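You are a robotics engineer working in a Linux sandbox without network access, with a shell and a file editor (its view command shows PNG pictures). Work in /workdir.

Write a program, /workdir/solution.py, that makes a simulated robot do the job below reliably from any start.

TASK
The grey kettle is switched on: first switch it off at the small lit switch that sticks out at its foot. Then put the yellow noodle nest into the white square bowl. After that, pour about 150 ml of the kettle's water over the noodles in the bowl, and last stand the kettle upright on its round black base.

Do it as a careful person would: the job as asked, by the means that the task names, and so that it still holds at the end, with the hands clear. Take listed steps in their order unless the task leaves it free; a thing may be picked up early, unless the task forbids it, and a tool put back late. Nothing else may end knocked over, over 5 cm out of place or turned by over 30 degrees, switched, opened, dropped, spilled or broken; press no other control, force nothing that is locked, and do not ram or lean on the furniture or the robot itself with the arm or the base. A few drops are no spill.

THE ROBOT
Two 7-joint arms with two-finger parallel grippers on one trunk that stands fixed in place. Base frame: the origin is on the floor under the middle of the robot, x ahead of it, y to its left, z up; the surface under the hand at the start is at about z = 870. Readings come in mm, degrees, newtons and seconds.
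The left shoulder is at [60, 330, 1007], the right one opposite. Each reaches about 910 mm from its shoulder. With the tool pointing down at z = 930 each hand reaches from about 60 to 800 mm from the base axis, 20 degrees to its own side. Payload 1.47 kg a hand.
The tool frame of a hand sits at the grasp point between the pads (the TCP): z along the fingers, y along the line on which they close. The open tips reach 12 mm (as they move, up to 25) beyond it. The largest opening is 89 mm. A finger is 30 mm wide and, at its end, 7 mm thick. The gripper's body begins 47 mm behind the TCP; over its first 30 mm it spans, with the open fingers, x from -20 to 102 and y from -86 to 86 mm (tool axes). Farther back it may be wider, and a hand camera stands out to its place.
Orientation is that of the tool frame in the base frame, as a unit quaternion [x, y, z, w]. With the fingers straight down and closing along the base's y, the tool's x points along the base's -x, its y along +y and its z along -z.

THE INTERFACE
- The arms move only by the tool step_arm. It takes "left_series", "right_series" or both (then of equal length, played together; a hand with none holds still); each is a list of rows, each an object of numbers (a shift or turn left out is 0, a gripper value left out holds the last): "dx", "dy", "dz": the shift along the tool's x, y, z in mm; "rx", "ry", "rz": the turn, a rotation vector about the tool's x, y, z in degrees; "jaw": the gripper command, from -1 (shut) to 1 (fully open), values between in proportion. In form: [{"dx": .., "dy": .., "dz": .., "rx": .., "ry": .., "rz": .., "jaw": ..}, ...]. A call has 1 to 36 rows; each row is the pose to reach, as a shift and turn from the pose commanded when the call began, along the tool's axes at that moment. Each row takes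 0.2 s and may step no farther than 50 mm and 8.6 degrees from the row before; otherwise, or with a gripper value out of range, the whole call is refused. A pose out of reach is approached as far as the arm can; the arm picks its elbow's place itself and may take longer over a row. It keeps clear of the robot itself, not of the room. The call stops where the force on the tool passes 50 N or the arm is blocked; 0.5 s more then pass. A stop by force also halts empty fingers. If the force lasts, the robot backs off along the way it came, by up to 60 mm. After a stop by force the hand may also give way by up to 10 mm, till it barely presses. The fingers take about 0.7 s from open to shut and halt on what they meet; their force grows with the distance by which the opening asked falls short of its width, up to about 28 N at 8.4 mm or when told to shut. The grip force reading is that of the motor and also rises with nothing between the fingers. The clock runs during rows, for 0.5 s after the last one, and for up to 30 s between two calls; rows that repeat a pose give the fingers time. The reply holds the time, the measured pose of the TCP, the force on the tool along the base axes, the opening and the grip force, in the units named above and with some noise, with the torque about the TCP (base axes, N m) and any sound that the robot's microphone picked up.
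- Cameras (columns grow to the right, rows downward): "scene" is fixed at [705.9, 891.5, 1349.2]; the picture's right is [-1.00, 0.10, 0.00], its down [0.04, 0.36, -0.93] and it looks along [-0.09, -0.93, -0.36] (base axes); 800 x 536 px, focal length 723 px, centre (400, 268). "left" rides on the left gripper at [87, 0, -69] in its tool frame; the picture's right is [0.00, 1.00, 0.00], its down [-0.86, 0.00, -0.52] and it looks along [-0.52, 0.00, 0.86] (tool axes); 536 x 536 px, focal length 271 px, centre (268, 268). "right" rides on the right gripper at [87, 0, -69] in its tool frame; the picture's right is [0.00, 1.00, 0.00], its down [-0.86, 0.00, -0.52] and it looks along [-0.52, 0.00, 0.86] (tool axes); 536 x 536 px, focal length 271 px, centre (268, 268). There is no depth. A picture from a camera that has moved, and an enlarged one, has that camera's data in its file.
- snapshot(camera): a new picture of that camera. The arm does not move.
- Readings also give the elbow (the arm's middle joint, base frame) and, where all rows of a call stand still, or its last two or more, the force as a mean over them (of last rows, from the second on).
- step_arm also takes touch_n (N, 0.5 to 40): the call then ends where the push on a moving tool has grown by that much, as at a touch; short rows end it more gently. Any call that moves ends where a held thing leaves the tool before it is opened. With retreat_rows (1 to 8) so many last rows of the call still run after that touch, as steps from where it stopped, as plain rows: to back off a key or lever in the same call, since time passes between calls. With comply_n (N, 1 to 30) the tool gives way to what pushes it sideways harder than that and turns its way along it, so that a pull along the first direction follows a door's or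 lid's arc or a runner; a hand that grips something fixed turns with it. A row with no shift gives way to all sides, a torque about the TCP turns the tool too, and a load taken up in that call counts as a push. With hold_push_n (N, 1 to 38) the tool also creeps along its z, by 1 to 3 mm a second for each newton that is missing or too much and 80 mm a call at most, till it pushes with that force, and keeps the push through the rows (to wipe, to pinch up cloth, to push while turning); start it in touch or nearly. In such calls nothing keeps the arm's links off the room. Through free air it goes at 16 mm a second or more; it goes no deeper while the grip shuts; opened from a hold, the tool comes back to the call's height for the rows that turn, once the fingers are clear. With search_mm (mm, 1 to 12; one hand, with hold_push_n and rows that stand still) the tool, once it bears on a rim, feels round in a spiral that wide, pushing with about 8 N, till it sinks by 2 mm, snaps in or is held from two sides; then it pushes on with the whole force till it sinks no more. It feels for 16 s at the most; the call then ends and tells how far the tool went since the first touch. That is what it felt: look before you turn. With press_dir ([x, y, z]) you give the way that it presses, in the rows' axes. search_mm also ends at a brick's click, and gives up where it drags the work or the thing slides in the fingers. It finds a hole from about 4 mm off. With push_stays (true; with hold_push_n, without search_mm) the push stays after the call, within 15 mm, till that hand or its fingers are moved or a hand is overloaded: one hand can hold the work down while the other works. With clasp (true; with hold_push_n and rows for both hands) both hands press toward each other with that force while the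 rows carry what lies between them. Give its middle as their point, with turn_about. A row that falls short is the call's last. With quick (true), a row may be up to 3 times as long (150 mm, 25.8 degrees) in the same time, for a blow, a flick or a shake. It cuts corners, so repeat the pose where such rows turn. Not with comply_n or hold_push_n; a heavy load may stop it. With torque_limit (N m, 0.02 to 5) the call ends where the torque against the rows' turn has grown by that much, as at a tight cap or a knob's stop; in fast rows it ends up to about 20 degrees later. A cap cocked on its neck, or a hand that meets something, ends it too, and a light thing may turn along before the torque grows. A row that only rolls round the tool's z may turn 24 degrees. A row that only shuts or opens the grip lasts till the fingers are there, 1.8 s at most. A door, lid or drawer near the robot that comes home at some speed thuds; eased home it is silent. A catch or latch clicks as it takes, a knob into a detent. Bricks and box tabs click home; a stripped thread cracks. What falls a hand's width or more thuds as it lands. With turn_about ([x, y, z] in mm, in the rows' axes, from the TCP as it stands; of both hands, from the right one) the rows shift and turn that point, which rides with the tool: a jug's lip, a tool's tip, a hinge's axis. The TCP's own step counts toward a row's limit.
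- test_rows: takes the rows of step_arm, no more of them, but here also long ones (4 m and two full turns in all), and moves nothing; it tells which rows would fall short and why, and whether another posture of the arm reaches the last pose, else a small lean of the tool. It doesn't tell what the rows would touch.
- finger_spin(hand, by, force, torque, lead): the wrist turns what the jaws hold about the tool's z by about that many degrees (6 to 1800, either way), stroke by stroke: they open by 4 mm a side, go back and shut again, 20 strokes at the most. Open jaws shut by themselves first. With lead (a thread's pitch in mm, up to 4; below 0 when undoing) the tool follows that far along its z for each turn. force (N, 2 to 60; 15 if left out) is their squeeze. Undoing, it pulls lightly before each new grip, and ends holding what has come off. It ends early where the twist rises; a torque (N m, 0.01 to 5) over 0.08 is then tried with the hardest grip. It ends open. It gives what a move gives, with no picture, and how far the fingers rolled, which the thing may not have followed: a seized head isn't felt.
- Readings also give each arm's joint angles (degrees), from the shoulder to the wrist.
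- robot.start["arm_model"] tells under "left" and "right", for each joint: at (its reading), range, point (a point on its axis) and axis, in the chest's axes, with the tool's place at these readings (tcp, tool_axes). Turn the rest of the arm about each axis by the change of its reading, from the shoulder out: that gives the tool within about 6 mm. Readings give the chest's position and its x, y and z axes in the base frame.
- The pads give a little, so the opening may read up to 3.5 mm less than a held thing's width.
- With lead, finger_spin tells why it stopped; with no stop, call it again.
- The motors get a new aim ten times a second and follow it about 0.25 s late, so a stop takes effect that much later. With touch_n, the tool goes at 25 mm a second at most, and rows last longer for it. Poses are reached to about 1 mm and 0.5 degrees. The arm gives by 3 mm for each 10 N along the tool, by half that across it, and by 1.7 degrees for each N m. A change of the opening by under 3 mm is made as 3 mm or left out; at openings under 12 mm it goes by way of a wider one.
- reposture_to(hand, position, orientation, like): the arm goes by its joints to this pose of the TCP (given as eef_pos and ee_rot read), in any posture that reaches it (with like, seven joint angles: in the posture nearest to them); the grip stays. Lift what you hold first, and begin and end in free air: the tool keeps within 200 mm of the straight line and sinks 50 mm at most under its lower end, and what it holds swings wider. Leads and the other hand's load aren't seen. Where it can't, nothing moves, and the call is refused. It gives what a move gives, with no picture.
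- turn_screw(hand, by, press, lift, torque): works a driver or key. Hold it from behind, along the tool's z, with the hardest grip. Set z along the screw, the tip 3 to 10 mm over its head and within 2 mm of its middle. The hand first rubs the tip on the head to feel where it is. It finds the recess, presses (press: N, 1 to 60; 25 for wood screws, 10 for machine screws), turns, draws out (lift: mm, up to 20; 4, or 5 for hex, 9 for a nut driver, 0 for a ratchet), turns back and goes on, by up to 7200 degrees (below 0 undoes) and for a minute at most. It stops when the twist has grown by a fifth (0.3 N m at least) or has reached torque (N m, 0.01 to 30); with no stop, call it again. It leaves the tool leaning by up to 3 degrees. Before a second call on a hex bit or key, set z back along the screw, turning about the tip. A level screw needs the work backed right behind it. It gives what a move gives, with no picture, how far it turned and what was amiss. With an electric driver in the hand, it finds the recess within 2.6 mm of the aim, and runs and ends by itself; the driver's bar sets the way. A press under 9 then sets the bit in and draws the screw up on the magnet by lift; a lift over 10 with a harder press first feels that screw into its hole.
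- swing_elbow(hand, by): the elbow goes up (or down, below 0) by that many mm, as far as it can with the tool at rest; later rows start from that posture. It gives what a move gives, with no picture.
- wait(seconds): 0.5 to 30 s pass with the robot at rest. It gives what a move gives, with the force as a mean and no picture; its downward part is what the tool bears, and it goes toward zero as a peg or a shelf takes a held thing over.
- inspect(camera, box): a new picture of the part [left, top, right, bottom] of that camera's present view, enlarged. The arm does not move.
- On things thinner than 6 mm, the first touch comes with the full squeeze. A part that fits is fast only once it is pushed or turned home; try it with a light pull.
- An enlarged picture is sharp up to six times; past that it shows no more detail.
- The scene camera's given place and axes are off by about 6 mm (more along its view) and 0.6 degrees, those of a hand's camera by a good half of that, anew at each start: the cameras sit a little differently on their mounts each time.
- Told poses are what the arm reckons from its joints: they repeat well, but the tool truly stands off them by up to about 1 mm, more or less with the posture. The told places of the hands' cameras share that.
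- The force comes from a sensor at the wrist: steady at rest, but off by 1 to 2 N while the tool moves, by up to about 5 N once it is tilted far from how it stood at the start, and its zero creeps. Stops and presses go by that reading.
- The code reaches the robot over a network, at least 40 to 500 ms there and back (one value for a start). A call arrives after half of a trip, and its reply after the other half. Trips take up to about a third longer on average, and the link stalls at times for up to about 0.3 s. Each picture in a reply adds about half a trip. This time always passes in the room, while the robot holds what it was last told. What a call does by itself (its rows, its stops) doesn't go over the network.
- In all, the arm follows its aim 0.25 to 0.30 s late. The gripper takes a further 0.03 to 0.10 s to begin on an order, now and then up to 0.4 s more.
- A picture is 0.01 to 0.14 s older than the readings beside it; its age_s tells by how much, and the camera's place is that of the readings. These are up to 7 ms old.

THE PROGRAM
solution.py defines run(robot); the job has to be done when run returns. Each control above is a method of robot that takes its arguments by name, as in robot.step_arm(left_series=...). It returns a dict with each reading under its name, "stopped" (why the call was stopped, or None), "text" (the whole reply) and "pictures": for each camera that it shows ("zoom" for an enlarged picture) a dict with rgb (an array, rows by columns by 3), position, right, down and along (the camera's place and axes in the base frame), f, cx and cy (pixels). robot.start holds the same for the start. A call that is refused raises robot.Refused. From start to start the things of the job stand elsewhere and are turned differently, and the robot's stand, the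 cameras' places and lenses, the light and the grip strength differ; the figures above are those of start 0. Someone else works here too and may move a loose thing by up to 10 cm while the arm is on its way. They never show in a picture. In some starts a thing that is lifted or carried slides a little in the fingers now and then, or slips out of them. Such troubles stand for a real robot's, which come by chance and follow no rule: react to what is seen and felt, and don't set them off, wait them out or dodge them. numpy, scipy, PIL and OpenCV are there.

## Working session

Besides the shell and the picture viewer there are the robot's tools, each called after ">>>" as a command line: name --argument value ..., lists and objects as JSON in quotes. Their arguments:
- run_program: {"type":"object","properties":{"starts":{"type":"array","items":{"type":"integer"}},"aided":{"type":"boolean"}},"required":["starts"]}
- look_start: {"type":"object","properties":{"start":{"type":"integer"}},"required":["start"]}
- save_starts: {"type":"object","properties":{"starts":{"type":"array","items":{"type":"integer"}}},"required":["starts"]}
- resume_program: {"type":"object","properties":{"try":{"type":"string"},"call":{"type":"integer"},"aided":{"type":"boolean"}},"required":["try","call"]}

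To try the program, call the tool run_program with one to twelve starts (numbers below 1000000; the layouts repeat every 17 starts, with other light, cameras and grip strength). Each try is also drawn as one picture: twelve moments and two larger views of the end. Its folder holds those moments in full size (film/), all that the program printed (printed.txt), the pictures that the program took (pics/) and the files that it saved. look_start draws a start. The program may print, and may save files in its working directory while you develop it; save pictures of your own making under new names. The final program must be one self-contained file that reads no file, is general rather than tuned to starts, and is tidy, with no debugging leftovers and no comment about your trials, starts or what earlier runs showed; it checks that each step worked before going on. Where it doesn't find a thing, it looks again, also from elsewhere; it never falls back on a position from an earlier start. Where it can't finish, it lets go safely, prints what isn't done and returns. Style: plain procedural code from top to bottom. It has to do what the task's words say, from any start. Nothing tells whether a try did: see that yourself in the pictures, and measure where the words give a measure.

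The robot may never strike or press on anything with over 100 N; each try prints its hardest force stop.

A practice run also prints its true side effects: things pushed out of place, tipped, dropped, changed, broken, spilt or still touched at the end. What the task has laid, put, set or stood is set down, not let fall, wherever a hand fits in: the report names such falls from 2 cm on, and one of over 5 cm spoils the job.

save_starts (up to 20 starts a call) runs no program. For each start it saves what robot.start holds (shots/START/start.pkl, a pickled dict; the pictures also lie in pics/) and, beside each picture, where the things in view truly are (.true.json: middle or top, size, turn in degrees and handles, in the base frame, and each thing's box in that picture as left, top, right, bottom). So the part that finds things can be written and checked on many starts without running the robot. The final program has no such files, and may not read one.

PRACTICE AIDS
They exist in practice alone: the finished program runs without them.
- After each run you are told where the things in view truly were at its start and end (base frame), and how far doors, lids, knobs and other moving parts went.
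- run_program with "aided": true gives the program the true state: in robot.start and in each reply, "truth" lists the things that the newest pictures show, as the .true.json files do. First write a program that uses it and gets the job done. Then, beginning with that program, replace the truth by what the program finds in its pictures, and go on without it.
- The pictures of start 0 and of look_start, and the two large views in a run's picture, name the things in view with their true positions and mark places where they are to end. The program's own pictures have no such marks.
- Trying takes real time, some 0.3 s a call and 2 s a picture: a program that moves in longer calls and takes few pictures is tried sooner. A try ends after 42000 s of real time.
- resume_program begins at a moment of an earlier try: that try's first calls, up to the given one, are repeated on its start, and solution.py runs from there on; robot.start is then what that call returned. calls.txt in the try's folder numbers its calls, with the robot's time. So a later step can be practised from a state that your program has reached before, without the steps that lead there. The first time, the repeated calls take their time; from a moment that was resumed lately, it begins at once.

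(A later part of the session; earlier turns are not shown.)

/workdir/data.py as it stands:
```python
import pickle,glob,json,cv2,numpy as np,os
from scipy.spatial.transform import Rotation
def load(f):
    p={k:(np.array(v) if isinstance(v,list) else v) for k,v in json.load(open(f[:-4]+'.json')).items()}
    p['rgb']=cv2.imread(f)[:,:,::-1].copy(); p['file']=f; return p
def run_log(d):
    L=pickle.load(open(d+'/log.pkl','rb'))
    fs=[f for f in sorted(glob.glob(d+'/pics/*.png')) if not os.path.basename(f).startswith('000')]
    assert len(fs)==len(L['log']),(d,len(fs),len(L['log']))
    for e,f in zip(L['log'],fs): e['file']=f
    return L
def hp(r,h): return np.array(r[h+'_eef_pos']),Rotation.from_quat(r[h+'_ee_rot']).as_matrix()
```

```bash
cd /workdir && cat p4_task.py
```

```text
# ---------------------------------------------------------------- into the bowl

LEANS = (0, 8, 16, 24)  # of a hand that points down, where it would not reach upright


def over(point, z, heading, lean):
    return at_height(point, z), tool_axes(heading, 90 - lean)


def wrapped(angle):
    return (angle + 180) % 360 - 180


def plan_entry(hand, lean):
    """A heading that puts the fingers into two corners of the bowl, or None."""
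    bowl = state["bowl"]
    outward = heading_of(bowl[0] - shoulder(hand))
    corners = heading_of(bowl[1][:, 0]) + 45 + 90 * np.arange(4)
    for heading in sorted(corners, key=lambda heading: abs(wrapped(heading - outward)))[:3]:
        high, low = (over(bowl[0], z, heading, lean) for z in (RIM + 95, TABLE + 33))
        if (off_kettle(placed(low, hand_hull(66)), state["kettle"]) > 15
                and posture(hand, [aloft(hand, high), high, low]) is not None):
            return heading
    return None


def enter_bowl(hand, lean, gap=None):
    """Lower the fingers, with what they hold, into the bowl; tells whether they got there."""
    for _ in range(5):
        heading = plan_entry(hand, lean)
        if heading is None or not hover(hand, *(over(state["bowl"][0], z, heading, lean) for z in (RIM + 95, TABLE + 33)), gap=gap):
            return False
        if not stands_still("bowl", hand):
            continue
        move(hand, over(state["bowl"][0], RIM + 42, heading, lean), mm=14, gap=gap)
        if not stands_still("bowl", hand):
            continue
        move(hand, over(state["bowl"][0], RIM + 30, heading, lean), mm=8)
        feel(hand, over(state["bowl"][0], TABLE + 35, heading, lean), 5, 3)
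        if hand_pose(hand)[0][2] < TABLE + 48:
            return True
        rise_clear(hand)
        find("bowl", hand)
    return False


def rise_clear(hand):
    here = hand_pose(hand)
    if here[0][2] < RIM + 90:
        move(hand, (at_height(here[0], RIM + 95), here[1]), mm=16)


# ---------------------------------------------------------------- the switch

SWITCH_GAP, SWITCH_PITCH, SWITCH_TRAVEL = 42, 43, 11


def pinch_pose(turned=0.0):
    """The fingers on both sides of the switch's paddle, turned with it about its pivot and twisted a little ahead."""
    pivot, spin = np.array([-73.0, 0.0, 22.0]), turn([0, turned, 0])
    grip = (pivot + spin @ (np.array([-113.0, 0.0, 12.0]) - pivot),
            tool_axes(0, SWITCH_PITCH + turned + min(3, 0.75 * turned)))
    return compose(compose(state["kettle"], (np.zeros(3), turn(UP * (SWITCH_HEADING + 180)))), backed(grip, 11))


def backed(pose, mm):
    return pose[0] - pose[1][:, 2] * mm, pose[1]


def room_at_switch(bowl):
    return off_bowl(np.vstack([placed(backed(pinch_pose(), mm), hand_hull(SWITCH_GAP)) for mm in (0, 10, 20)]), bowl)


def way_from_switch():
    """The shortest shift of the bowl that leaves room for the hand at the switch."""
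    behind = heading_of(state["kettle"][1][:, 0]) + SWITCH_HEADING
    shifts = (toward(behind + side) * mm for mm in range(0, 300, 4) for side in (0, -25, 25, -50))
    return next(shift for shift in shifts if room_at_switch(shifted(state["bowl"], shift)) > 14)


def slide_bowl(way):
    """Slide the bowl by way() with the fingers in two of its corners; gives how far it went."""
    hand, play = "right", 5
    lean = next((lean for lean in LEANS if plan_entry(hand, lean) is not None), None)
    if lean is None:
        raise Failed("the hand cannot reach into the bowl")
    if not enter_bowl(hand, lean, gap=66):
        return np.zeros(3)
    before, shift, inside = state["bowl"][0], way(), shifted(hand_pose(hand), UP * 3)
    push = shift + toward(heading_of(shift)) * play * np.any(shift)
    follow(hand, glide(inside, [shifted(inside, push), shifted(inside, shift)], 5, 3, ease=False), touch_n=10)
    rise_clear(hand)
    state["bowl"] = shifted(state["bowl"], shift)
    find("bowl", hand)
    return state["bowl"][0] - before


def switch_is_clear(picture):
    """Whether the picture shows the kettle where it was, and no bowl in the hand's way."""
    old = state["kettle"]
    spot(picture, "bowl", doubt=0.65)
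    return spot(picture, "kettle") and apart(old[0], state["kettle"][0]) < 12 and room_at_switch(state["bowl"]) > 4


def facing_switch():
    return shifted(backed(pinch_pose(), 115), UP * 40)


def flip_switch(hand):
    """Pinch the paddle and twist it up; lifting it alone would tip the kettle."""
    move(hand, backed(pinch_pose(), 75), mm=18, gap=SWITCH_GAP)
    picture = view(hand)
    if switch_is_clear(picture) and lamp_is_lit(picture):
        if follow(hand, glide(hand_pose(hand), [backed(pinch_pose(), 50), pinch_pose()], 5, 3, ease=False),
                  touch_n=4) and set_gap(hand, 0) > 20:
            offset = compose(hand_pose(hand), inverse(pinch_pose()))
            follow(hand, [compose(offset, pinch_pose(turned)) for turned in np.linspace(1, SWITCH_TRAVEL, 10)])
        set_gap(hand, SWITCH_GAP)
    move(hand, backed(hand_pose(hand), 50), facing_switch(), mm=15)


def switch_off():
    hand, slid = "right", np.zeros(3)
    find("bowl", hand, overlook(hand, "kettle"))
    for _ in range(10):
        if room_at_switch(state["bowl"]) < 7:
            slid += slide_bowl(way_from_switch)
            continue
        if not hover(hand, facing_switch(), pinch_pose(), pinch_pose(SWITCH_TRAVEL), gap=SWITCH_GAP):
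            raise Failed("the switch is out of reach")
        picture = view(hand)
        if not switch_is_clear(picture):
            find("bowl", hand, overlook(hand, "kettle"))
        elif lamp_is_lit(picture):
            flip_switch(hand)
        else:
            break
    else:
        raise Failed("the kettle's lamp stays lit")
    for _ in range(3):
        if np.linalg.norm(slid) > 10:
            slid += slide_bowl(lambda: -slid)


# ---------------------------------------------------------------- the nest

def plan_pick(tried, picture):
    """The hand, heading and lean with which the nest can be both taken and set into the bowl."""
    nest = state["nest"][0]

    def trouble(heading):
        hull = placed(over(nest, TABLE + 28, heading, 0), hand_hull(82))
        return (2 * (min(off_bowl(hull, state["bowl"]), off_kettle(hull, state["kettle"])) < 5)
                + sum(abs(wrapped(2 * (heading - old))) < 50 for old in tried)
                + (0 if picture is None else round(crowding(picture, nest, heading), 1)))

    for lean in LEANS:
        for hand in ("left", "right"):
            if plan_entry(hand, lean) is None:
                continue
            for heading in sorted(heading_of(nest - shoulder(hand)) + np.array([0, 30, -30, 60, -60, 90, -90]), key=trouble):
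                high, low = (over(nest, TABLE + height, heading, lean) for height in (140, 28))
                if posture(hand, [aloft(hand, high), high, low]) is not None:
                    return hand, heading, lean
    raise Failed("no hand reaches both the nest and the bowl")


def reach_nest(tried):
    """Bring an open hand close over the nest; gives the hand, its heading and its lean."""
    picture = None
    for _ in range(6):
        hand, heading, lean = plan_pick(tried, picture)
        park("right" if hand == "left" else "left")
        if not hover(hand, *(over(state["nest"][0], TABLE + height, heading, lean) for height in (140, 28)), gap=82):
            continue
        set_gap(hand, 82)
        unseen, old, picture = picture is None, state["nest"], view(hand)
        if not spot(picture, "nest"):
            overlook(hand, "nest")
            picture = None
        elif not unseen and apart(old[0], state["nest"][0]) < 12:
            move(hand, over(state["nest"][0], TABLE + 70, heading, lean))
            if stands_still("nest", hand):
                return hand, heading, lean
            move(hand, aloft(hand, hand_pose(hand)))
            picture = None
    raise Failed("the hand cannot get to the nest")


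def grip_nest(hand, heading, lean):
    """Shut the fingers step by step, so as not to crush the nest; tells whether they hold it."""
    move(hand, over(state["nest"][0], TABLE + 58, heading, lean), mm=10)
    if feel(hand, over(state["nest"][0], TABLE + 28, heading, lean), 5, 5):
        settle(hand, shifted(hand_pose(hand), UP * 6))
    return hand_pose(hand)[0][2] < TABLE + 42 and any(set_gap(hand, gap) > gap + 1.5 for gap in range(59, 20, -6))


def bring_nest(hand, lean):
    """Set the gripped nest into the bowl, or else back where it lay. A nest that slips out stops the arm."""
    taken = hand_pose(hand)
    try:
        rise_clear(hand)
        if is_holding(hand) and enter_bowl(hand, lean):
            return
    except Failed:
        pass
    if is_holding(hand):
        rise_clear(hand)
        if not hover(hand, shifted(taken, UP * 110), taken):
            raise Failed("the nest can be set down neither in the bowl nor where it lay")
        feel(hand, taken, 5, 3)


def nest_into_bowl():
    tried = []
    for _ in range(6):
        hand, heading, lean = reach_nest(tried)
        if grip_nest(hand, heading, lean):
            bring_nest(hand, lean)
        else:
            tried.append(heading)
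        set_gap(hand, reading(hand, "finger_gap") + 6)
        state["nest"] = at_height(hand_pose(hand)[0], TABLE), np.eye(3)
        rise_clear(hand)
        set_gap(hand, 82)
        find("nest", hand)
        if apart(state["nest"][0], state["bowl"][0]) < 150:
            find("bowl", hand)
        if apart(state["nest"][0], state["bowl"][0]) < 30:
            park("left")
            return
    raise Failed("the nest could not be brought into the bowl")


# ---------------------------------------------------------------- the kettle

AMOUNT = 150.0   # ml
DRY_TILT = 55.0  # no water runs yet; the kettle is weighed here
LAST_TILT = 95.0


def hand_for(kettle):
    return compose(kettle, inverse(state["held"]))


def move_kettle(*goals, mm=10, degrees=2):
    """Take the held kettle through these poses; the arm's sag is taken out at the end."""
    move("right", *(hand_for(goal) for goal in goals), mm=mm, degrees=degrees)
    settle("right", hand_for(goals[-1]))


def watch(headings=(110, 125, 140)):
    """Put the left hand's camera where it sees both the bowl and the base, out of the kettle's way."""
    middle = (state["bowl"][0] + state["base"][0]) / 2
    for heading in headings:
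        if travel("left", camera_pose(at_height(middle + toward(heading) * 350, TABLE + 330), heading + 180, 14, 180)):
            return
    raise Failed("the left hand cannot watch the kettle")


def watched_still(thing):
    """Look at the thing with the left camera; tells whether it shows where it was."""
    old = state[thing]
    return spot(view("left"), thing) and apart(old[0], state[thing][0]) < 12


def watch_for(thing):
    """Find the thing with the left camera, from other places if need be."""
    for heading in (140, 125, 100, 110):
        if spot(view("left"), thing):
            return
        watch((heading, 125, 140))
    raise Failed(f"the {thing} is nowhere to be seen")


def handle_pose(pitch, back=0.0, up=0.0):
    """The hand at the handle from the side, one finger inside its loop."""
    return compose(state["kettle"], (HANDLE + [0, -back, up], turn([0, -HANDLE_SLANT, 0]) @ tool_axes(90, pitch)))


def face_handle(hand):
    """Swing in front of the handle; gives the steepest pitch at which the arm reaches it."""
    for pitch in (40, 33, 26):
        if travel(hand, handle_pose(pitch, 150, 50), handle_pose(pitch, 70), handle_pose(pitch, -3, 30), gap=46):
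            return pitch
    raise Failed("the kettle's handle is out of reach")


def take_kettle():
    hand = "right"
    for _ in range(4):
        overlook(hand, "kettle")
        state["base"] = at_height(state["kettle"][0], TABLE), np.eye(3)
        watch()
        pitch = face_handle(hand)
        set_gap(hand, 46)
        if not stands_still("kettle", hand):
            continue
        move(hand, handle_pose(pitch, 70))
        if not stands_still("kettle", hand):
            continue
        grip = handle_pose(pitch)
        move(hand, handle_pose(pitch, 45), mm=10)
        feel(hand, grip, 5, 8)
        if np.linalg.norm(hand_pose(hand)[0] - grip[0]) < 6 and 17 < set_gap(hand, 0) < 32:
            state["held"] = compose(inverse(hand_pose(hand)), state["kettle"])
            move_kettle(shifted(state["kettle"], UP * 28), mm=4)
            if weigh(hand, 1) < 5:
                raise Failed("the kettle did not come up with the hand")
            check_grip()
            return
        leave_handle()
    raise Failed("the kettle's handle could not be gripped")


def leave_handle():
    state["kettle"] = kettle_now()
    state.pop("held", None)
    set_gap("right", 46)
    here = hand_pose("right")
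    back = -toward(heading_of(here[1][:, 2]))
    move("right", shifted(here, back * 70), shifted(here, back * 150 + UP * 50), mm=12)


def pouring_pose(heading, tilt):
    """The kettle with its lip over the bowl, as low as it can be at this tilt."""
    axes = turn(UP * heading) @ turn([0, -tilt, 0])
    margin = 15 + max(0, 60 - tilt) / 2
    for z in np.arange(RIM + 15, RIM + 300):
        pose = at_height(state["bowl"][0] + toward(heading) * 15, z) - axes @ LIP, axes
        hull = placed(pose, kettle_hull())
        if min(off_bowl(hull, state["bowl"]), off_base(hull, state["base"]), hull[:, 2].min() - TABLE - 15) > margin:
            return pose


def plan_pour():
    """A heading of the handle at which the arm can do the whole tilt."""
    for offset in (0, -10, 10, -20, 20, -30):
        heading = heading_of(state["bowl"][0] - shoulder("right")) - 110 + offset
        path = [hand_for(pouring_pose(heading, tilt)) for tilt in range(0, 91, 15)]
        path.insert(0, hand_for(raised(kettle_now())))
        if predict("right", reading("right", "joint angles"), path) is not None:
            return heading
    raise Failed("the arm cannot tilt the kettle over the bowl")


def tilt_path(heading, end):
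    begin = tilt_of(kettle_now())
    return [pouring_pose(heading, tilt) for tilt in np.linspace(begin, end, int(abs(end - begin) / 5) + 2)[1:]]


def raised(kettle):
    """The kettle higher than the bowl's rim, and a little nearer to the arm so that it reaches."""
    rise = max(0, RIM + 20 - kettle[0][2])
    return shifted(kettle, UP * rise - toward(heading_of(kettle[0] - shoulder("right"))) * rise * 0.4)


def right_kettle():
    """Raise the kettle clear of the bowl, wherever that is now, and turn it upright."""
    now = kettle_now()
    heading, lip = heading_of(now[1][:, 1]) - 90, placed(now, LIP)
    path = []
    for tilt in np.linspace(tilt_of(now), 0, 7):
        axes = turn(UP * heading) @ turn([0, -tilt, 0])
        lowest = (kettle_hull() @ axes.T)[:, 2].min()
        path.append((at_height(lip - axes @ LIP, RIM + 35 - lowest), axes))
    move_kettle(*path)


def bring_over_bowl():
    """Tilt the kettle over the bowl, short of pouring; gives the heading of its handle."""
    for _ in range(5):
        watch_for("bowl")
        heading = plan_pour()
        move_kettle(raised(kettle_now()), pouring_pose(heading, 0))
        check_grip()
        if watched_still("bowl"):
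            move_kettle(*tilt_path(heading, DRY_TILT))
            check_grip()
            if watched_still("bowl"):
                move_kettle(pouring_pose(heading, DRY_TILT))
                return heading
            right_kettle()
        move_kettle(raised(shifted(state["kettle"], UP * 28)))
        watch_for("bowl")
        watch()
    raise Failed("the bowl does not stay in its place")


def outflow(tilt):
    """The water in ml that the kettle's shape lets run out up to this tilt, counted from 75 degrees."""
    return 24 * (tilt - 75) - 0.33 * (tilt - 75) ** 2


def water_gone(tilts, weights):
    """The likeliest amount poured, from noisy weights in ml at rising tilts, allowing for a steady drift."""
    noise, drift_spread = 20.0, 3.0
    tilts, onsets = np.array(tilts), np.arange(DRY_TILT + 5, LAST_TILT, 0.25)
    gone = np.maximum(0, outflow(tilts) - outflow(onsets)[:, None])
    rest, lean = weights + gone, tilts - tilts.mean()
    rest -= rest.mean(axis=1, keepdims=True)
    cost = np.sum(rest ** 2, axis=1) - (rest @ lean) ** 2 / (lean @ lean + (noise / drift_spread) ** 2)
    odds = np.exp((cost.min() - cost) / (2 * noise ** 2))
    return odds @ gone[:, -1] / odds.sum()


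def pour():
    heading = bring_over_bowl()
    tilts, weights = [], []
    water_in_bowl()
    for tilt in np.arange(DRY_TILT + 1, LAST_TILT):
        follow("right", [hand_for(pouring_pose(heading, tilt))] * 2)
        weights.append(weigh("right", 1) * 1000 / 9.81)
        tilts.append(tilt_of(kettle_now()))
        gone = water_gone(tilts, weights)
        if tilt > 68:
            water_in_bowl()
        dlog("DEV", tilt, round(tilts[-1], 1), round(weights[-1]), round(gone))
        if gone > AMOUNT - 15:
            break
    call("wait", seconds=2)
    water_in_bowl()
    move_kettle(*tilt_path(heading, DRY_TILT), degrees=3)
    check_grip()
    move_kettle(*tilt_path(heading, 0))
    water_in_bowl()


def set_kettle_down():
    """Line the kettle up just over its base, lower it till the base bears it, and let go."""
    axes = turn(UP * heading_of(state["kettle"][1][:, 0]))
    watch_for("base")
    move_kettle(raised((at_height(state["base"][0], SEAT + 28), axes)))
    for height in (28, 14, 14, 14, 14):
        check_grip()
        if not watched_still("base"):
            move_kettle(raised(kettle_now()))
            watch_for("base")
            move_kettle(raised((at_height(state["base"][0], SEAT + 28), axes)))
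        miss = compose(inverse((at_height(state["base"][0], SEAT + 14), axes)), kettle_now())
        if np.linalg.norm(miss[0]) < 3 and tilt_of(miss) < 2:
            break
        move_kettle((at_height(state["base"][0], SEAT + height), axes), mm=5)
    feel("right", hand_for((at_height(state["base"][0], SEAT - 12), axes)), 2, 9)
    leave_handle()


def return_kettle():
    for attempt in range(3):
        if attempt:
            take_kettle()
        set_kettle_down()
        state["kettle"] = at_height(state["base"][0], SEAT), turn(UP * heading_of(state["kettle"][1][:, 0]))
        if spot(view("left"), "kettle") and apart(state["kettle"][0], state["base"][0]) < 9:
            return
    raise Failed("the kettle does not sit in its base")


# ---------------------------------------------------------------- the job

def run(robot):
    state.update(robot=robot, readings=robot.start, model=robot.start["arm_model"],
                 chest=np.array(robot.start["chest position"]), mount={})
    steps = [("find the things", survey), ("switch the kettle off", switch_off),
             ("put the nest into the bowl", nest_into_bowl), ("lift the kettle", take_kettle),
             ("pour the water", pour), ("stand the kettle on its base", return_kettle)]
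    for number, (_, step) in enumerate(steps):
        try:
            step()
        except (Failed, robot.Refused) as trouble:
            print(f"Stopped: {trouble}. Not done: {', '.join(name for name, _ in steps[number:])}.")
            break
    park("left")
    park("right")
```

```bash
cd /workdir && cat dev_log.py d.sh vt.py w8.py
```

```text
# ================================================================ DEV: logging
import pickle, sys, time
np.set_printoptions(precision=1, suppress=True, linewidth=200)
T0 = time.time()
DEV = dict(T={}, log=[], n=0, last={}, lines=[])


def dlog(*a):
    DEV["lines"].append(" ".join(str(x) for x in a))


def true_pose(thing):
    T = DEV["T"]
    if thing == "kettle":
        k, s = T["kettle"], T["kettle switch"]
        A = [[31.5, 0, 98], [125.3, 0, 113], [36.5, -63.2, 22]]
        B = [k["centre"], k["handles"][0], s["pivot"]]
        if "kettle lid" in T:
            A += [[60, 0, 195]]; B += [T["kettle lid"]["pivot"]]
        A, B = np.array(A), np.array(B, float)
        R = Rotation.align_vectors(np.r_[B - B.mean(0), [np.array(s["axis"]) * 80]], np.r_[A - A.mean(0), [[69.3, 40, 0]]])[0].as_matrix()
        if k["tilt"] == 0 and k["foot_top_z"][0] < SEAT + 2:
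            return at_height(np.array(k["centre"]) - 31.5 * toward(k["yaw"]), SEAT), turn(UP * k["yaw"])
        return B.mean(0) - R @ A.mean(0) - [1.0, 0.7, 1.7], R
    t = T[{"bowl": "square bowl", "nest": "noodle nest", "base": "kettle base" if "kettle base" in T else "kettle"}[thing]]
    c = np.array(t["centre"]) - (31.5 * toward(t["yaw"]) if t["name"] == "kettle" else 0)
    return at_height(c, TABLE), turn(UP * t["yaw"])


def dev_note(reply):
    for t in reply.get("truth", []):
        if "centre" not in t: continue
        DEV["T"][t["name"]] = t
        key = np.r_[t["centre"], t.get("now", 0), t.get("tilt", 0)]
        old = DEV["last"].get(t["name"])
        held = "held" in state and t["name"].startswith("kettle") and "base" not in t["name"]
        if old is None: DEV["last"][t["name"]] = key
        elif np.abs(key - old).max() > 1.5 and not (held and t["name"] != "kettle lid") and not (held and abs(key[3] - old[3]) < 1.5):
            dlog("      ~", t["name"], key, t.get("yaw", ""))
            DEV["last"][t["name"]] = key


plain_call = call


def call(name, **a):
    who = [f.f_code.co_name for f in (sys._getframe(k) for k in range(1, 5))]
    try:
        r = plain_call(name, **a)
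    except state["robot"].Refused as e:
        dlog("REFUSED", name, e); raise
    DEV["n"] += 1
    if name in ("snapshot", "inspect"):
        dlog(f"{DEV['n']:3d} {name} {a['camera']} {who[1:3]}")
        dev_note(r)
        DEV["log"].append(dict(camera=a["camera"], who=who, T=dict(DEV["T"]), seen=[t["name"] for t in r.get("truth", [])], held=state.get("held"),
                               belief={k: state.get(k) for k in ("kettle", "bowl", "nest", "base")},
                               readings={k: v for k, v in state["readings"].items() if k.startswith(("left_", "right_"))}))
        return r
    h = a.get("hand") or ("left" if "left_series" in a else "right")
    p, R = hand_pose(h)
    notes = [l for l in r["text"].split("\n") if not l.startswith(("left_", "right_", "time_s", "chest", "right joints", "left joints"))]
    extra = ""
    if "held" in state and h == "right" and "kettle" in DEV["T"]:
        for t in r.get("truth", []):
            if "centre" in t: DEV["T"][t["name"]] = t
        d = compose(inverse(kettle_now()), true_pose("kettle"))
        extra = f" slip={d[0]}{turn_of(d[1])}"
    dlog(f"{DEV['n']:3d} {r['time_s']:5.1f} [{time.time() - T0:.0f}] {'<'.join(who[1:])} {h[0]} p={p} F={np.array(r.get(h + '_mean force', r[h + '_contact_force']))} T={np.round(np.array(r[h + '_torque']) * 100).astype(int)} gap={r[h + '_finger_gap']}/{r[h + '_grasp_force']:.0f}"
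          f" q={','.join(str(round(v)) for v in r[h + '_joint angles'])}{extra}", *[n[:110] for n in notes])
    dev_note(r)
    return r


plain_spot = spot


def spot(picture, thing, *a, **k):
    global match
    plain, got = match, []
    match = lambda *b: got.append(plain(*b)) or got[-1]
    try:
        ok = plain_spot(picture, thing, *a, **k)
    finally:
        match = plain
    e = ""
    try:
        t = true_pose(thing)
        d = wrapped(heading_of(state[thing][1][:, 0]) - heading_of(t[1][:, 0]))
        e = np.r_[(state[thing][0] - t[0])[:2], d if thing == "kettle" else (d + 45) % 90 - 45 if thing == "bowl" else 0]
    except KeyError:
        pass
    dlog("      SPOT", thing, ok, state[thing][0][:2].round(), "err", e, " ".join(f"{s:.2f}/{q:.2f}{'*' if apart(p[0], state[thing][0]) < 5 else ''}" for p, s, q in got))
    return ok


plain_check_grip = check_grip


def check_grip():
    before = kettle_now()
    plain_check_grip()
    d = compose(inverse(before), kettle_now())
    e = compose(inverse(true_pose("kettle")), kettle_now()) if "kettle" in DEV["T"] else d
    dlog("      GRIP change", d[0], turn_of(d[1]), "err", e[0], turn_of(e[1]))


plain_run = run


def run(robot):
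    state["robot"] = robot
    dev_note(robot.start)
    t0 = time.process_time()
    try:
        plain_run(robot)
    finally:
        print("cpu", round(time.process_time() - t0, 1))
        open("dev.txt", "w").write("\n".join(DEV["lines"]) + "\n")
        pickle.dump(dict(log=DEV["log"], start={k: v for k, v in robot.start.items() if k != "pictures"}), open("log.pkl", "wb"))
#!/bin/sh
# d.sh rundir : short view of dev log
grep -v "weigh_kettle\|first_water\|^ *[0-9]* snapshot\|^ *[0-9]* inspect" runs/$1/dev.txt | sed -e 's/ T=\[[^]]*\]//' -e 's/ q=[-0-9,]*//' -e 's/follow<//' | cut -c1-${2:-170}
import sys,os,glob,pickle,json
exec(open('/workdir/p1_motion.py').read()); exec(open('/workdir/p2_shapes.py').read()); exec(open('/workdir/'+os.environ.get('V','p3_vision.py')).read())
from data import load,run_log,hp
np.set_printoptions(precision=1,suppress=True,linewidth=200)
state['mount']={}
def start(n):
    st=pickle.load(open(f'/workdir/shots/{n}/start.pkl','rb')); state['readings']=st; state['mount']={}; return st
def draw(pic,outl,pose,reach=2,scale=2,box=None,gamma=.7):
    im=(255*(pic['rgb'][:,:,::-1]/255.)**gamma).astype(np.uint8); im[pic['open']<.5]//=2
    im=cv2.resize(im,None,fx=scale,fy=scale,interpolation=cv2.INTER_CUBIC)
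    P,T,N,F=edges_near(pic,outline_at(pic,outl,pose),reach); px=project(pic,P)
    for p,t,f in zip(px,T,F):
        ok=f and np.linalg.norm(p-t)<1.2
        cv2.circle(im,tuple(int(v) for v in (p+.5)*scale*16),20,(0,255,0) if ok else (0,0,255),-1,cv2.LINE_AA,4)
    if box=='auto' and len(px):
        c=(px.min(0)+px.max(0))/2*scale; r=np.ptp(px,axis=0).max()*scale*.62+10
        im=cv2.getRectSubPix(im,(int(2*r),int(2*r)),tuple(map(float,c)))
    return im
def sheet(ims,cols,size,name='m',labels=None):
    ims=[cv2.resize(i,(size,size),interpolation=cv2.INTER_AREA) for i in ims]
    for k,i in enumerate(ims):
        if labels: cv2.putText(i,str(labels[k]),(3,16),0,.5,(0,255,255),1,cv2.LINE_AA)
    while len(ims)%cols: ims.append(ims[0]*0)
    cv2.imwrite(f'/workdir/pics/{name}.png',np.vstack([np.hstack(ims[k:k+cols]) for k in range(0,len(ims),cols)]))
def true_pose(T,thing):
    if thing == "kettle":
        k, s = T["kettle"], T["kettle switch"]
        A = [[31.5, 0, 98], [125.3, 0, 113], [36.5, -63.2, 22]]
        B = [k["centre"], k["handles"][0], s["pivot"]]
        if "kettle lid" in T:
            A += [[60, 0, 195]]; B += [T["kettle lid"]["pivot"]]
        A, B = np.array(A), np.array(B, float)
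        R = Rotation.align_vectors(np.r_[B - B.mean(0), [np.array(s["axis"]) * 80]], np.r_[A - A.mean(0), [[69.3, 40, 0]]])[0].as_matrix()
        if k["tilt"] == 0 and k["foot_top_z"][0] < SEAT + 2:
            return at_height(np.array(k["centre"]) - 31.5 * toward(k["yaw"]), SEAT), turn(UP * k["yaw"])
        return B.mean(0) - R @ A.mean(0) - [1.0, 0.7, 1.7], R
    t = T[{"bowl": "square bowl", "nest": "noodle nest", "base": "kettle base" if "kettle base" in T else "kettle"}[thing]]
    c = np.array(t["centre"]) - (31.5 * toward(t["yaw"]) if t["name"] == "kettle" else 0)
    return at_height(c, TABLE), turn(UP * t["yaw"])
def open_run(d):
    L=run_log(d); state['readings']=L['start']; state['mount']={}
    for h in SIDE:
        pic=prepared(load(f'{d}/pics/000_{h}.png'),'scene'); tool=hand_pose(h)
        p,c,q=fit(pic,finger_outline,tool,[8,8,8,0,0,0],(20,12,6,3,2))
        state['mount'][h]=compose(inverse(p),tool)
    return L['log']
def pic_of(e):
    state['readings']=e['readings']; state['off']=e['T']['kettle switch']['now']<7; return prepared(load(e['file']),e['camera'])

def calibrated_start(n):
    st=start(n)
    for h in SIDE:
        tool=hand_pose(h); p,c,q=fit(prepared(st['pictures'][h],'scene'),finger_outline,tool,[8,8,8,0,0,0],(20,12,6,3,2)); state['mount'][h]=compose(inverse(p),tool)
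    return st

OUT=dict(kettle=kettle_outline,bowl=bowl_outline,nest=nest_outline,base=base_outline)
def err(th,p,t):
    a=wrapped(heading_of(p[1][:,0])-heading_of(t[1][:,0]))
    return np.r_[(p[0]-t[0])[:2],a if th=='kettle' else (a+45)%90-45 if th=='bowl' else 0]
def wrapped(a): return (a+180)%360-180
exec(open('vt.py').read())
def rim_shape(count):
    out=circle(1,0,count); return out/np.linalg.norm(out,5,axis=1,keepdims=True)
def level(picture,bowl,floor=41):
    heights=np.arange(8,62,0.5)
    wall=rim_shape(180)*np.interp(heights,[5,69],[floor,55])[:,None,None]+UP*heights[:,None,None]
    eye=placed(inverse(bowl),picture['position'])
    at_rim=wall+(eye-wall)*((69-wall[...,2])/(eye[2]-wall[...,2]))[...,None]
    red,green,blue=cv2.split(np.log(cv2.GaussianBlur(picture['rgb'],(0,0),1.5)+10))
    pixels=project(picture,placed(bowl,wall))
    tint=sample((green+blue)/2-red,pixels)
    seen=(np.linalg.norm(at_rim[...,:2],5,axis=-1)<53)&(sample(picture['open'],pixels)>.99)
    tint-=np.median(tint[-20:][seen[-20:]])
    wet=np.where(seen,np.clip(tint/0.05,0,1),np.nan)
    n=6
    step=sum(wet[k:k-2*n]-wet[k+n:k-n if k<n else None] for k in range(n))/n
    step=np.nan_to_num(step)
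    lines=heights[step.argmax(axis=0)+n]-.25
    good=step.max(axis=0)>0.65
    return lines[good],np.flatnonzero(good)
if __name__=='__main__':
  R=[]
  for s in sys.argv[2:]:
    L=open_run(f'runs/{sys.argv[1]}_start{s}')
    W=[e for e in L if 'water_in_bowl' in e['who']]
    out=[]
    for k,e in enumerate(W):
        pic=pic_of(e); p2=without(pic,pic['yellow'])
        pose,seen,q=fit(p2,bowl_outline,e['belief']['bowl'],[10,10,1,0,0,8],(16,10,6,4,3))
        l,c=level(p2,pose); n=e['T']['noodle nest']; z=n['centre'][2]-870
        if len(l) or k>len(W)-9: out.append(f"{z:.0f}:{np.median(l) if len(l) else 0:.1f}({len(l)})")
        if z>22 and min(n['tilt'],180-n['tilt'])<6 and len(l)>4: R.append((z,np.median(l),k>=len(W)-2,int(s),q))
    print(s,len(W),' '.join(out))
  R=np.array(R); d=R[:,1]-R[:,0]; print(d.mean(),d.std(), d[R[:,2]>0].mean(), d[R[:,2]>0].std(),np.polyfit(R[:,0],R[:,1],1))
  print([ (int(s),round(d[R[:,3]==s].mean(),1),round(R[R[:,3]==s,4].mean(),2)) for s in np.unique(R[:,3])])
```

```bash
cd /workdir && cat lay.py | head -40; python3 lay.py 2>&1 | head -40; cat w5.py; cat w9.py; cat mock.py | head -80; cat data.py
```

```text
import json,glob,numpy as np
def things(s):
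    T={}
    for f in glob.glob(f'shots/{s}/pics/*.true.json'):
        for t in json.load(open(f))['things']: T[t['name']]=t
    return T
if __name__=='__main__':
  for s in range(17):
    T=things(s); k=np.array(T['kettle']['centre'])+[0,31.5,0]; b=T['square bowl']; n=T.get('noodle nest',{}).get('centre')
    P=k[:2]-130*np.array([.866,.5]); d=np.array(b['centre'][:2])-P
    rel=np.array([-(d@[.866,.5]),d@[-.5,.866]])
    print(s,'K',k[:2],'B',b['centre'][:2],b['yaw'],'behind/left of switch',rel.round(),'N',n,{a:t['centre'] for a,t in T.items() if a not in('kettle','square bowl','noodle nest','kettle switch','kettle lid','kitchen scale tare button')})
0 K [910.  -52.5] B [602.0, -63.0] 5.0 behind/left of switch [142. 145.] N [443.0, 294.0, 884.0] {'dish cloth': [382.0, -294.0, 885.0], 'kitchen scale': [620.0, 160.0, 879.0]}
1 K [910.  -52.5] B [613.0, -20.0] 168.0 behind/left of switch [111. 177.] N [334.0, 357.0, 884.0] {'dish cloth': [382.0, -294.0, 885.0], 'kitchen scale': [620.0, 160.0, 879.0]}
2 K [860.   -2.5] B [606.0, -128.0] 115.0 behind/left of switch [153.  18.] N [344.0, 252.0, 884.0] {'dish cloth': [332.0, -244.0, 885.0]}
3 K [ 860.  -102.5] B [460.0, -82.0] 170.0 behind/left of switch [206. 218.] N [376.0, 50.0, 884.0] {'kitchen scale': [570.0, 110.0, 879.0], 'dish cloth': [332.0, -344.0, 885.0]}
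4 K [860.   -1.5] B [545.0, -51.0] -158.0 behind/left of switch [168. 115.] N [231.0, 19.0, 884.0] {'dish cloth': [333.0, -244.0, 885.0], 'kitchen scale': [570.0, 210.0, 879.0]}
5 K [860.   -2.5] B [590.0, -140.0] -139.0 behind/left of switch [173.  16.] N [474.0, 370.0, 884.0] {'dish cloth': [332.0, -244.0, 885.0]}
6 K [ 860.  -101.5] B [585.0, -93.0] -12.0 behind/left of switch [104. 145.] N [232.0, 173.0, 884.0] {'dish cloth': [333.0, -344.0, 885.0]}
7 K [860.  -52.5] B [555.0, -163.0] -116.0 behind/left of switch [189.  57.] N [385.0, 218.0, 884.0] {'dish cloth': [332.0, -294.0, 885.0]}
8 K [860.   48.5] B [510.0, -173.0] -132.0 behind/left of switch [284. -17.] N [331.0, 110.0, 884.0] {'dish cloth': [333.0, -194.0, 885.0]}
9 K [860.   48.5] B [521.0, -77.0] 159.0 behind/left of switch [226.  61.] N [272.0, 41.0, 884.0] {'dish cloth': [333.0, -194.0, 885.0], 'kitchen scale': [570.0, 260.0, 879.0]}
10 K [860.   -2.5] B [644.0, -59.0] -62.0 behind/left of switch [85. 59.] N [348.0, 64.0, 884.0] {'dish cloth': [332.0, -244.0, 885.0]}
11 K [860.   47.5] B [503.0, -62.0] 173.0 behind/left of switch [234.  84.] N [383.0, 101.0, 884.0] {'dish cloth': [332.0, -194.0, 885.0], 'kitchen scale': [570.0, 260.0, 879.0]}
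12 K [860.  -52.5] B [622.0, -159.0] 60.0 behind/left of switch [129.  27.] N [239.0, 129.0, 884.0] {'dish cloth': [332.0, -294.0, 885.0], 'kitchen scale': [570.0, 160.0, 879.0]}
13 K [860.   -1.5] B [586.0, -6.0] -34.0 behind/left of switch [110. 133.] N [328.0, 94.0, 884.0] {'dish cloth': [333.0, -244.0, 885.0], 'kitchen scale': [570.0, 210.0, 879.0]}
14 K [860.   -1.5] B [539.0, 48.0] -90.0 behind/left of switch [123. 203.] N [341.0, 151.0, 884.0] {'dish cloth': [333.0, -244.0, 885.0], 'kitchen scale': [570.0, 210.0, 879.0]}
15 K [860.   47.5] B [519.0, -151.0] 12.0 behind/left of switch [265.  -1.] N [543.0, 104.0, 884.0] {'dish cloth': [332.0, -194.0, 885.0]}
16 K [860.  -52.5] B [528.0, -36.0] 155.0 behind/left of switch [149. 180.] N [274.0, 333.0, 884.0] {'dish cloth': [332.0, -294.0, 885.0], 'kitchen scale': [570.0, 160.0, 879.0]}
exec(open('vt.py').read())
rows=[]
def feats(p2,pose):
    ring=bowl_outline(None)[:,:3]
    pts=np.stack([ring*[k,k,1] for k in (0.8,0.88,0.95)])
    px=project(p2,placed(pose,pts)); ok=sample(p2['open'],px)>.99
    c=sample(p2['rgb'],px)[ok]; a=np.median(p2['rgb'],axis=(0,1))
    if len(c)<10: return None
    r=c/a
    return np.percentile(r.mean(1),20), np.percentile(r.min(1),20), np.percentile(r[:,2]/r[:,0],80)
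def add(tag,p2,t,centre,radius,belief):
    for g in [t]+guesses(p2,'bowl',centre,radius):
        pose,seen,q=match(p2,'bowl',g)
        if seen<0.35 or q<0.35: continue
        f=feats(p2,pose)
        if f: rows.append((*tag,apart(pose[0],t[0]),seen,q,*f,apart(pose[0],belief)))
for d in sorted(glob.glob('runs/022_start*')):
    L=open_run(d); n=0
    e=L[0]; state['readings']=e['readings']
    add((d[-2:],'scene'),prepared(load(d+'/pics/000_scene.png'),'scene'),true_pose(e['T'],'bowl'),COUNTER,450,COUNTER)
    for e in L:
        w=e['who']
        if e['file'].endswith('zoom.png') or 'square bowl' not in e['T']: continue
        if not any(k in w for k in ('enter_bowl','switch_off','slide_bowl','flip_switch','bring_over_bowl','nest_into_bowl')): continue
        n+=1
        if n>26: break
        pic=pic_of(e); t=true_pose(e['T'],'bowl')
        p2=without(pic,pic['yellow'])
        if e['held'] is not None:
            state['held']=e['held']; p2=without_kettle(p2); state.pop('held')
        add((d[-2:],os.path.basename(e['file'])),p2,t,e['belief']['bowl'][0],170,e['belief']['bowl'][0])
pickle.dump(rows,open('w5.pkl','wb'))
A=np.array([r[2:] for r in rows]); T=A[A[:,0]<20]; F=A[A[:,0]>=50]
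np.set_printoptions(precision=2)
print(len(T),len(F))
for n,X in (('true',T),('false',F)):
    print(n); print(np.percentile(X[:,1:6],[0,2,10,50,90,98,100],axis=0))
print('dark true'); [print(r[:2],np.array(r[2:])) for r in rows if r[2]<20 and r[6]<.8]
print('strong false'); [print(r[:2],np.array(r[2:])) for r in rows if r[2]>=20 and r[4]>.45 and r[6]>.6]
exec(open('vt.py').read())
for s in sys.argv[2:]:
    L=run_log(f'runs/{sys.argv[1]}_start{s}')['log']
    C=[e for e in L if 'check_grip' in e['who']]
    print('==',s)
    h0=C[0]['held']
    for e,n in zip(C,[L[L.index(c)+1] if False else L[[id(x) for x in L].index(id(c))+1] for c in C]):
        hand=hp(e['readings'],'right'); t=true_pose(e['T'],'kettle')
        H=(HANDLE,np.eye(3))
        d=compose(inverse(compose(compose(hand,h0),H)),compose(t,H))
        b=compose(inverse(compose(compose(hand,h0),H)),compose(compose(hand,n['held'] or h0),H))
        lip=placed(compose(hand,n['held'] or h0),LIP)-placed(t,LIP)
        print(f"  tilt {tilt_of(t):4.0f} gap {e['readings']['right_finger_gap']} true",d[0],turn_of(d[1]),' est',b[0],turn_of(b[1]),' liperr',lip)
import sys,pickle,io,contextlib,numpy as np,time,traceback
import solution as S
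from solution import *
from lay import things
class Mock:
    class Refused(Exception): pass
    def __init__(s,n,shift=None):
        s.st=pickle.load(open(f'shots/{n}/start.pkl','rb')); s.T=things(n); s.t=0
        for k,v in (shift or {}).items(): s.T[k]['centre']=list(np.array(s.T[k]['centre'])+v)
        state.clear(); state.update(model=s.st['arm_model'],chest=np.array(s.st['chest position']))
        s.q={h:np.array(s.st[h+'_joint angles']) for h in SIDE}; s.gap={h:88.8 for h in SIDE}; s.hold=None; s.bad=[]; s.water=0; s.T.pop('kettle lid',None)
        s.K=(at_height(np.array(s.T['kettle']['centre'])+[0,31.5,0],SEAT),turn(UP*-90))
        s.start=dict(s.st,truth=list(s.T.values()))
    def reply(s,**k):
        r=dict(stopped=None,text='',time_s=s.t,truth=list(s.T.values()),**k)
        for h in SIDE:
            p,R=forward(h,s.q[h])[0]
            F=[0,0,-13+s.water/102] if s.hold and s.hold[0]=='kettle' else [0,0,0]
            r.update({h+'_eef_pos':p,h+'_ee_rot':Rotation.from_matrix(R).as_quat(),h+'_joint angles':s.q[h].copy(),h+'_finger_gap':round(s.gap[h],1),h+'_grasp_force':0,h+'_contact_force':F,h+'_mean force':F,h+'_torque':[0,0,0]})
        return r
    def snapshot(s,camera): return s.reply(pictures={camera:None})
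    def inspect(s,camera,box): return s.reply(pictures={'zoom':None})
    def wait(s,seconds): s.t+=seconds; return s.reply()
    def reposture_to(s,hand,position,orientation,like): s.q[hand]=np.array(like); s.t+=3; s.after(hand); return s.reply()
    def after(s,h):
        P=forward(h,s.q[h])[0]
        if s.hold and s.hold[1]==h:
            O=compose(P,s.hold[2])
            if s.hold[0]=='nest': s.T['noodle nest']['centre']=O[0]
            else: s.K=O; s.water=max(s.water,(tilt_of(O)-73)*18)
    def step_arm(s,left_series=None,right_series=None,**k):
        h='left' if left_series else 'right'; P=forward(h,s.q[h])[0]; last=np.zeros(6)
        for r in left_series or right_series:
            v=np.array([r[k] for k in('dx','dy','dz','rx','ry','rz')])
            assert np.linalg.norm(v[:3]-last[:3])<50 and np.linalg.norm(turn_of(turn(last[3:]).T@turn(v[3:])))<8.6,(v,last); last=v
            g=compose(P,(v[:3],turn(v[3:]))); q=predict(h,s.q[h],[g]); s.t+=.2
            if q is None: s.bad.append((S.DEV['n'],h,g[0].round())); q=posture(h,[g]); assert q is not None,('unreachable',g[0])
            s.q[h]=q; s.after(h)
            if 'jaw' in r:
                gap=(r['jaw']+1)*44.5
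                if np.linalg.norm(g[0]-s.T['noodle nest']['centre'])<30 and gap<63: gap=63; s.hold=('nest',h,compose(inverse(g),(np.array(s.T['noodle nest']['centre']),np.eye(3))))
                elif gap<5 and g[0][2]<960: gap=26
                elif gap<5: gap=23; s.hold=('kettle',h,compose(inverse(g),s.K))
                elif s.hold and s.hold[1]==h: s.hold=None
                s.gap[h]=gap
            if h=='right' and g[0][2]<930 and g[0][0]>700: s.T['kettle switch']['now']=0
        s.t+=.5
        return s.reply()
tp=S.true_pose
for n in map(int,sys.argv[1:]):
    m=Mock(n); S.DEV.update(T={},log=[],n=0,last={},lines=[]); S.true_pose=lambda t:m.K if t=='kettle' else (at_height(m.st0,TABLE),np.eye(3)) if t=='base' else tp(t); m.st0=m.K[0]
    o=io.StringIO()
    try:
        with contextlib.redirect_stdout(o): S.run(m)
    except Exception: print(traceback.format_exc()[-700:])
    L=o.getvalue().split('\n')+S.DEV['lines']; open(f'pics/mock{n}.txt','w').write('\n'.join(L))
    print(n,'t',round(m.t),'calls',S.DEV['n'],m.bad[:3],[l for l in L if l.startswith(('Stopped','cpu','DEV poured'))],flush=True)
import pickle,glob,json,cv2,numpy as np,os
from scipy.spatial.transform import Rotation
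def load(f):
    p={k:(np.array(v) if isinstance(v,list) else v) for k,v in json.load(open(f[:-4]+'.json')).items()}
    p['rgb']=cv2.imread(f)[:,:,::-1].copy(); p['file']=f; return p
def run_log(d):
    L=pickle.load(open(d+'/log.pkl','rb'))
    fs=[f for f in sorted(glob.glob(d+'/pics/*.png')) if not os.path.basename(f).startswith('000')]
    assert len(fs)==len(L['log']),(d,len(fs),len(L['log']))
    for e,f in zip(L['log'],fs): e['file']=f
    return L
def hp(r,h): return np.array(r[h+'_eef_pos']),Rotation.from_quat(r[h+'_ee_rot']).as_matrix()
```

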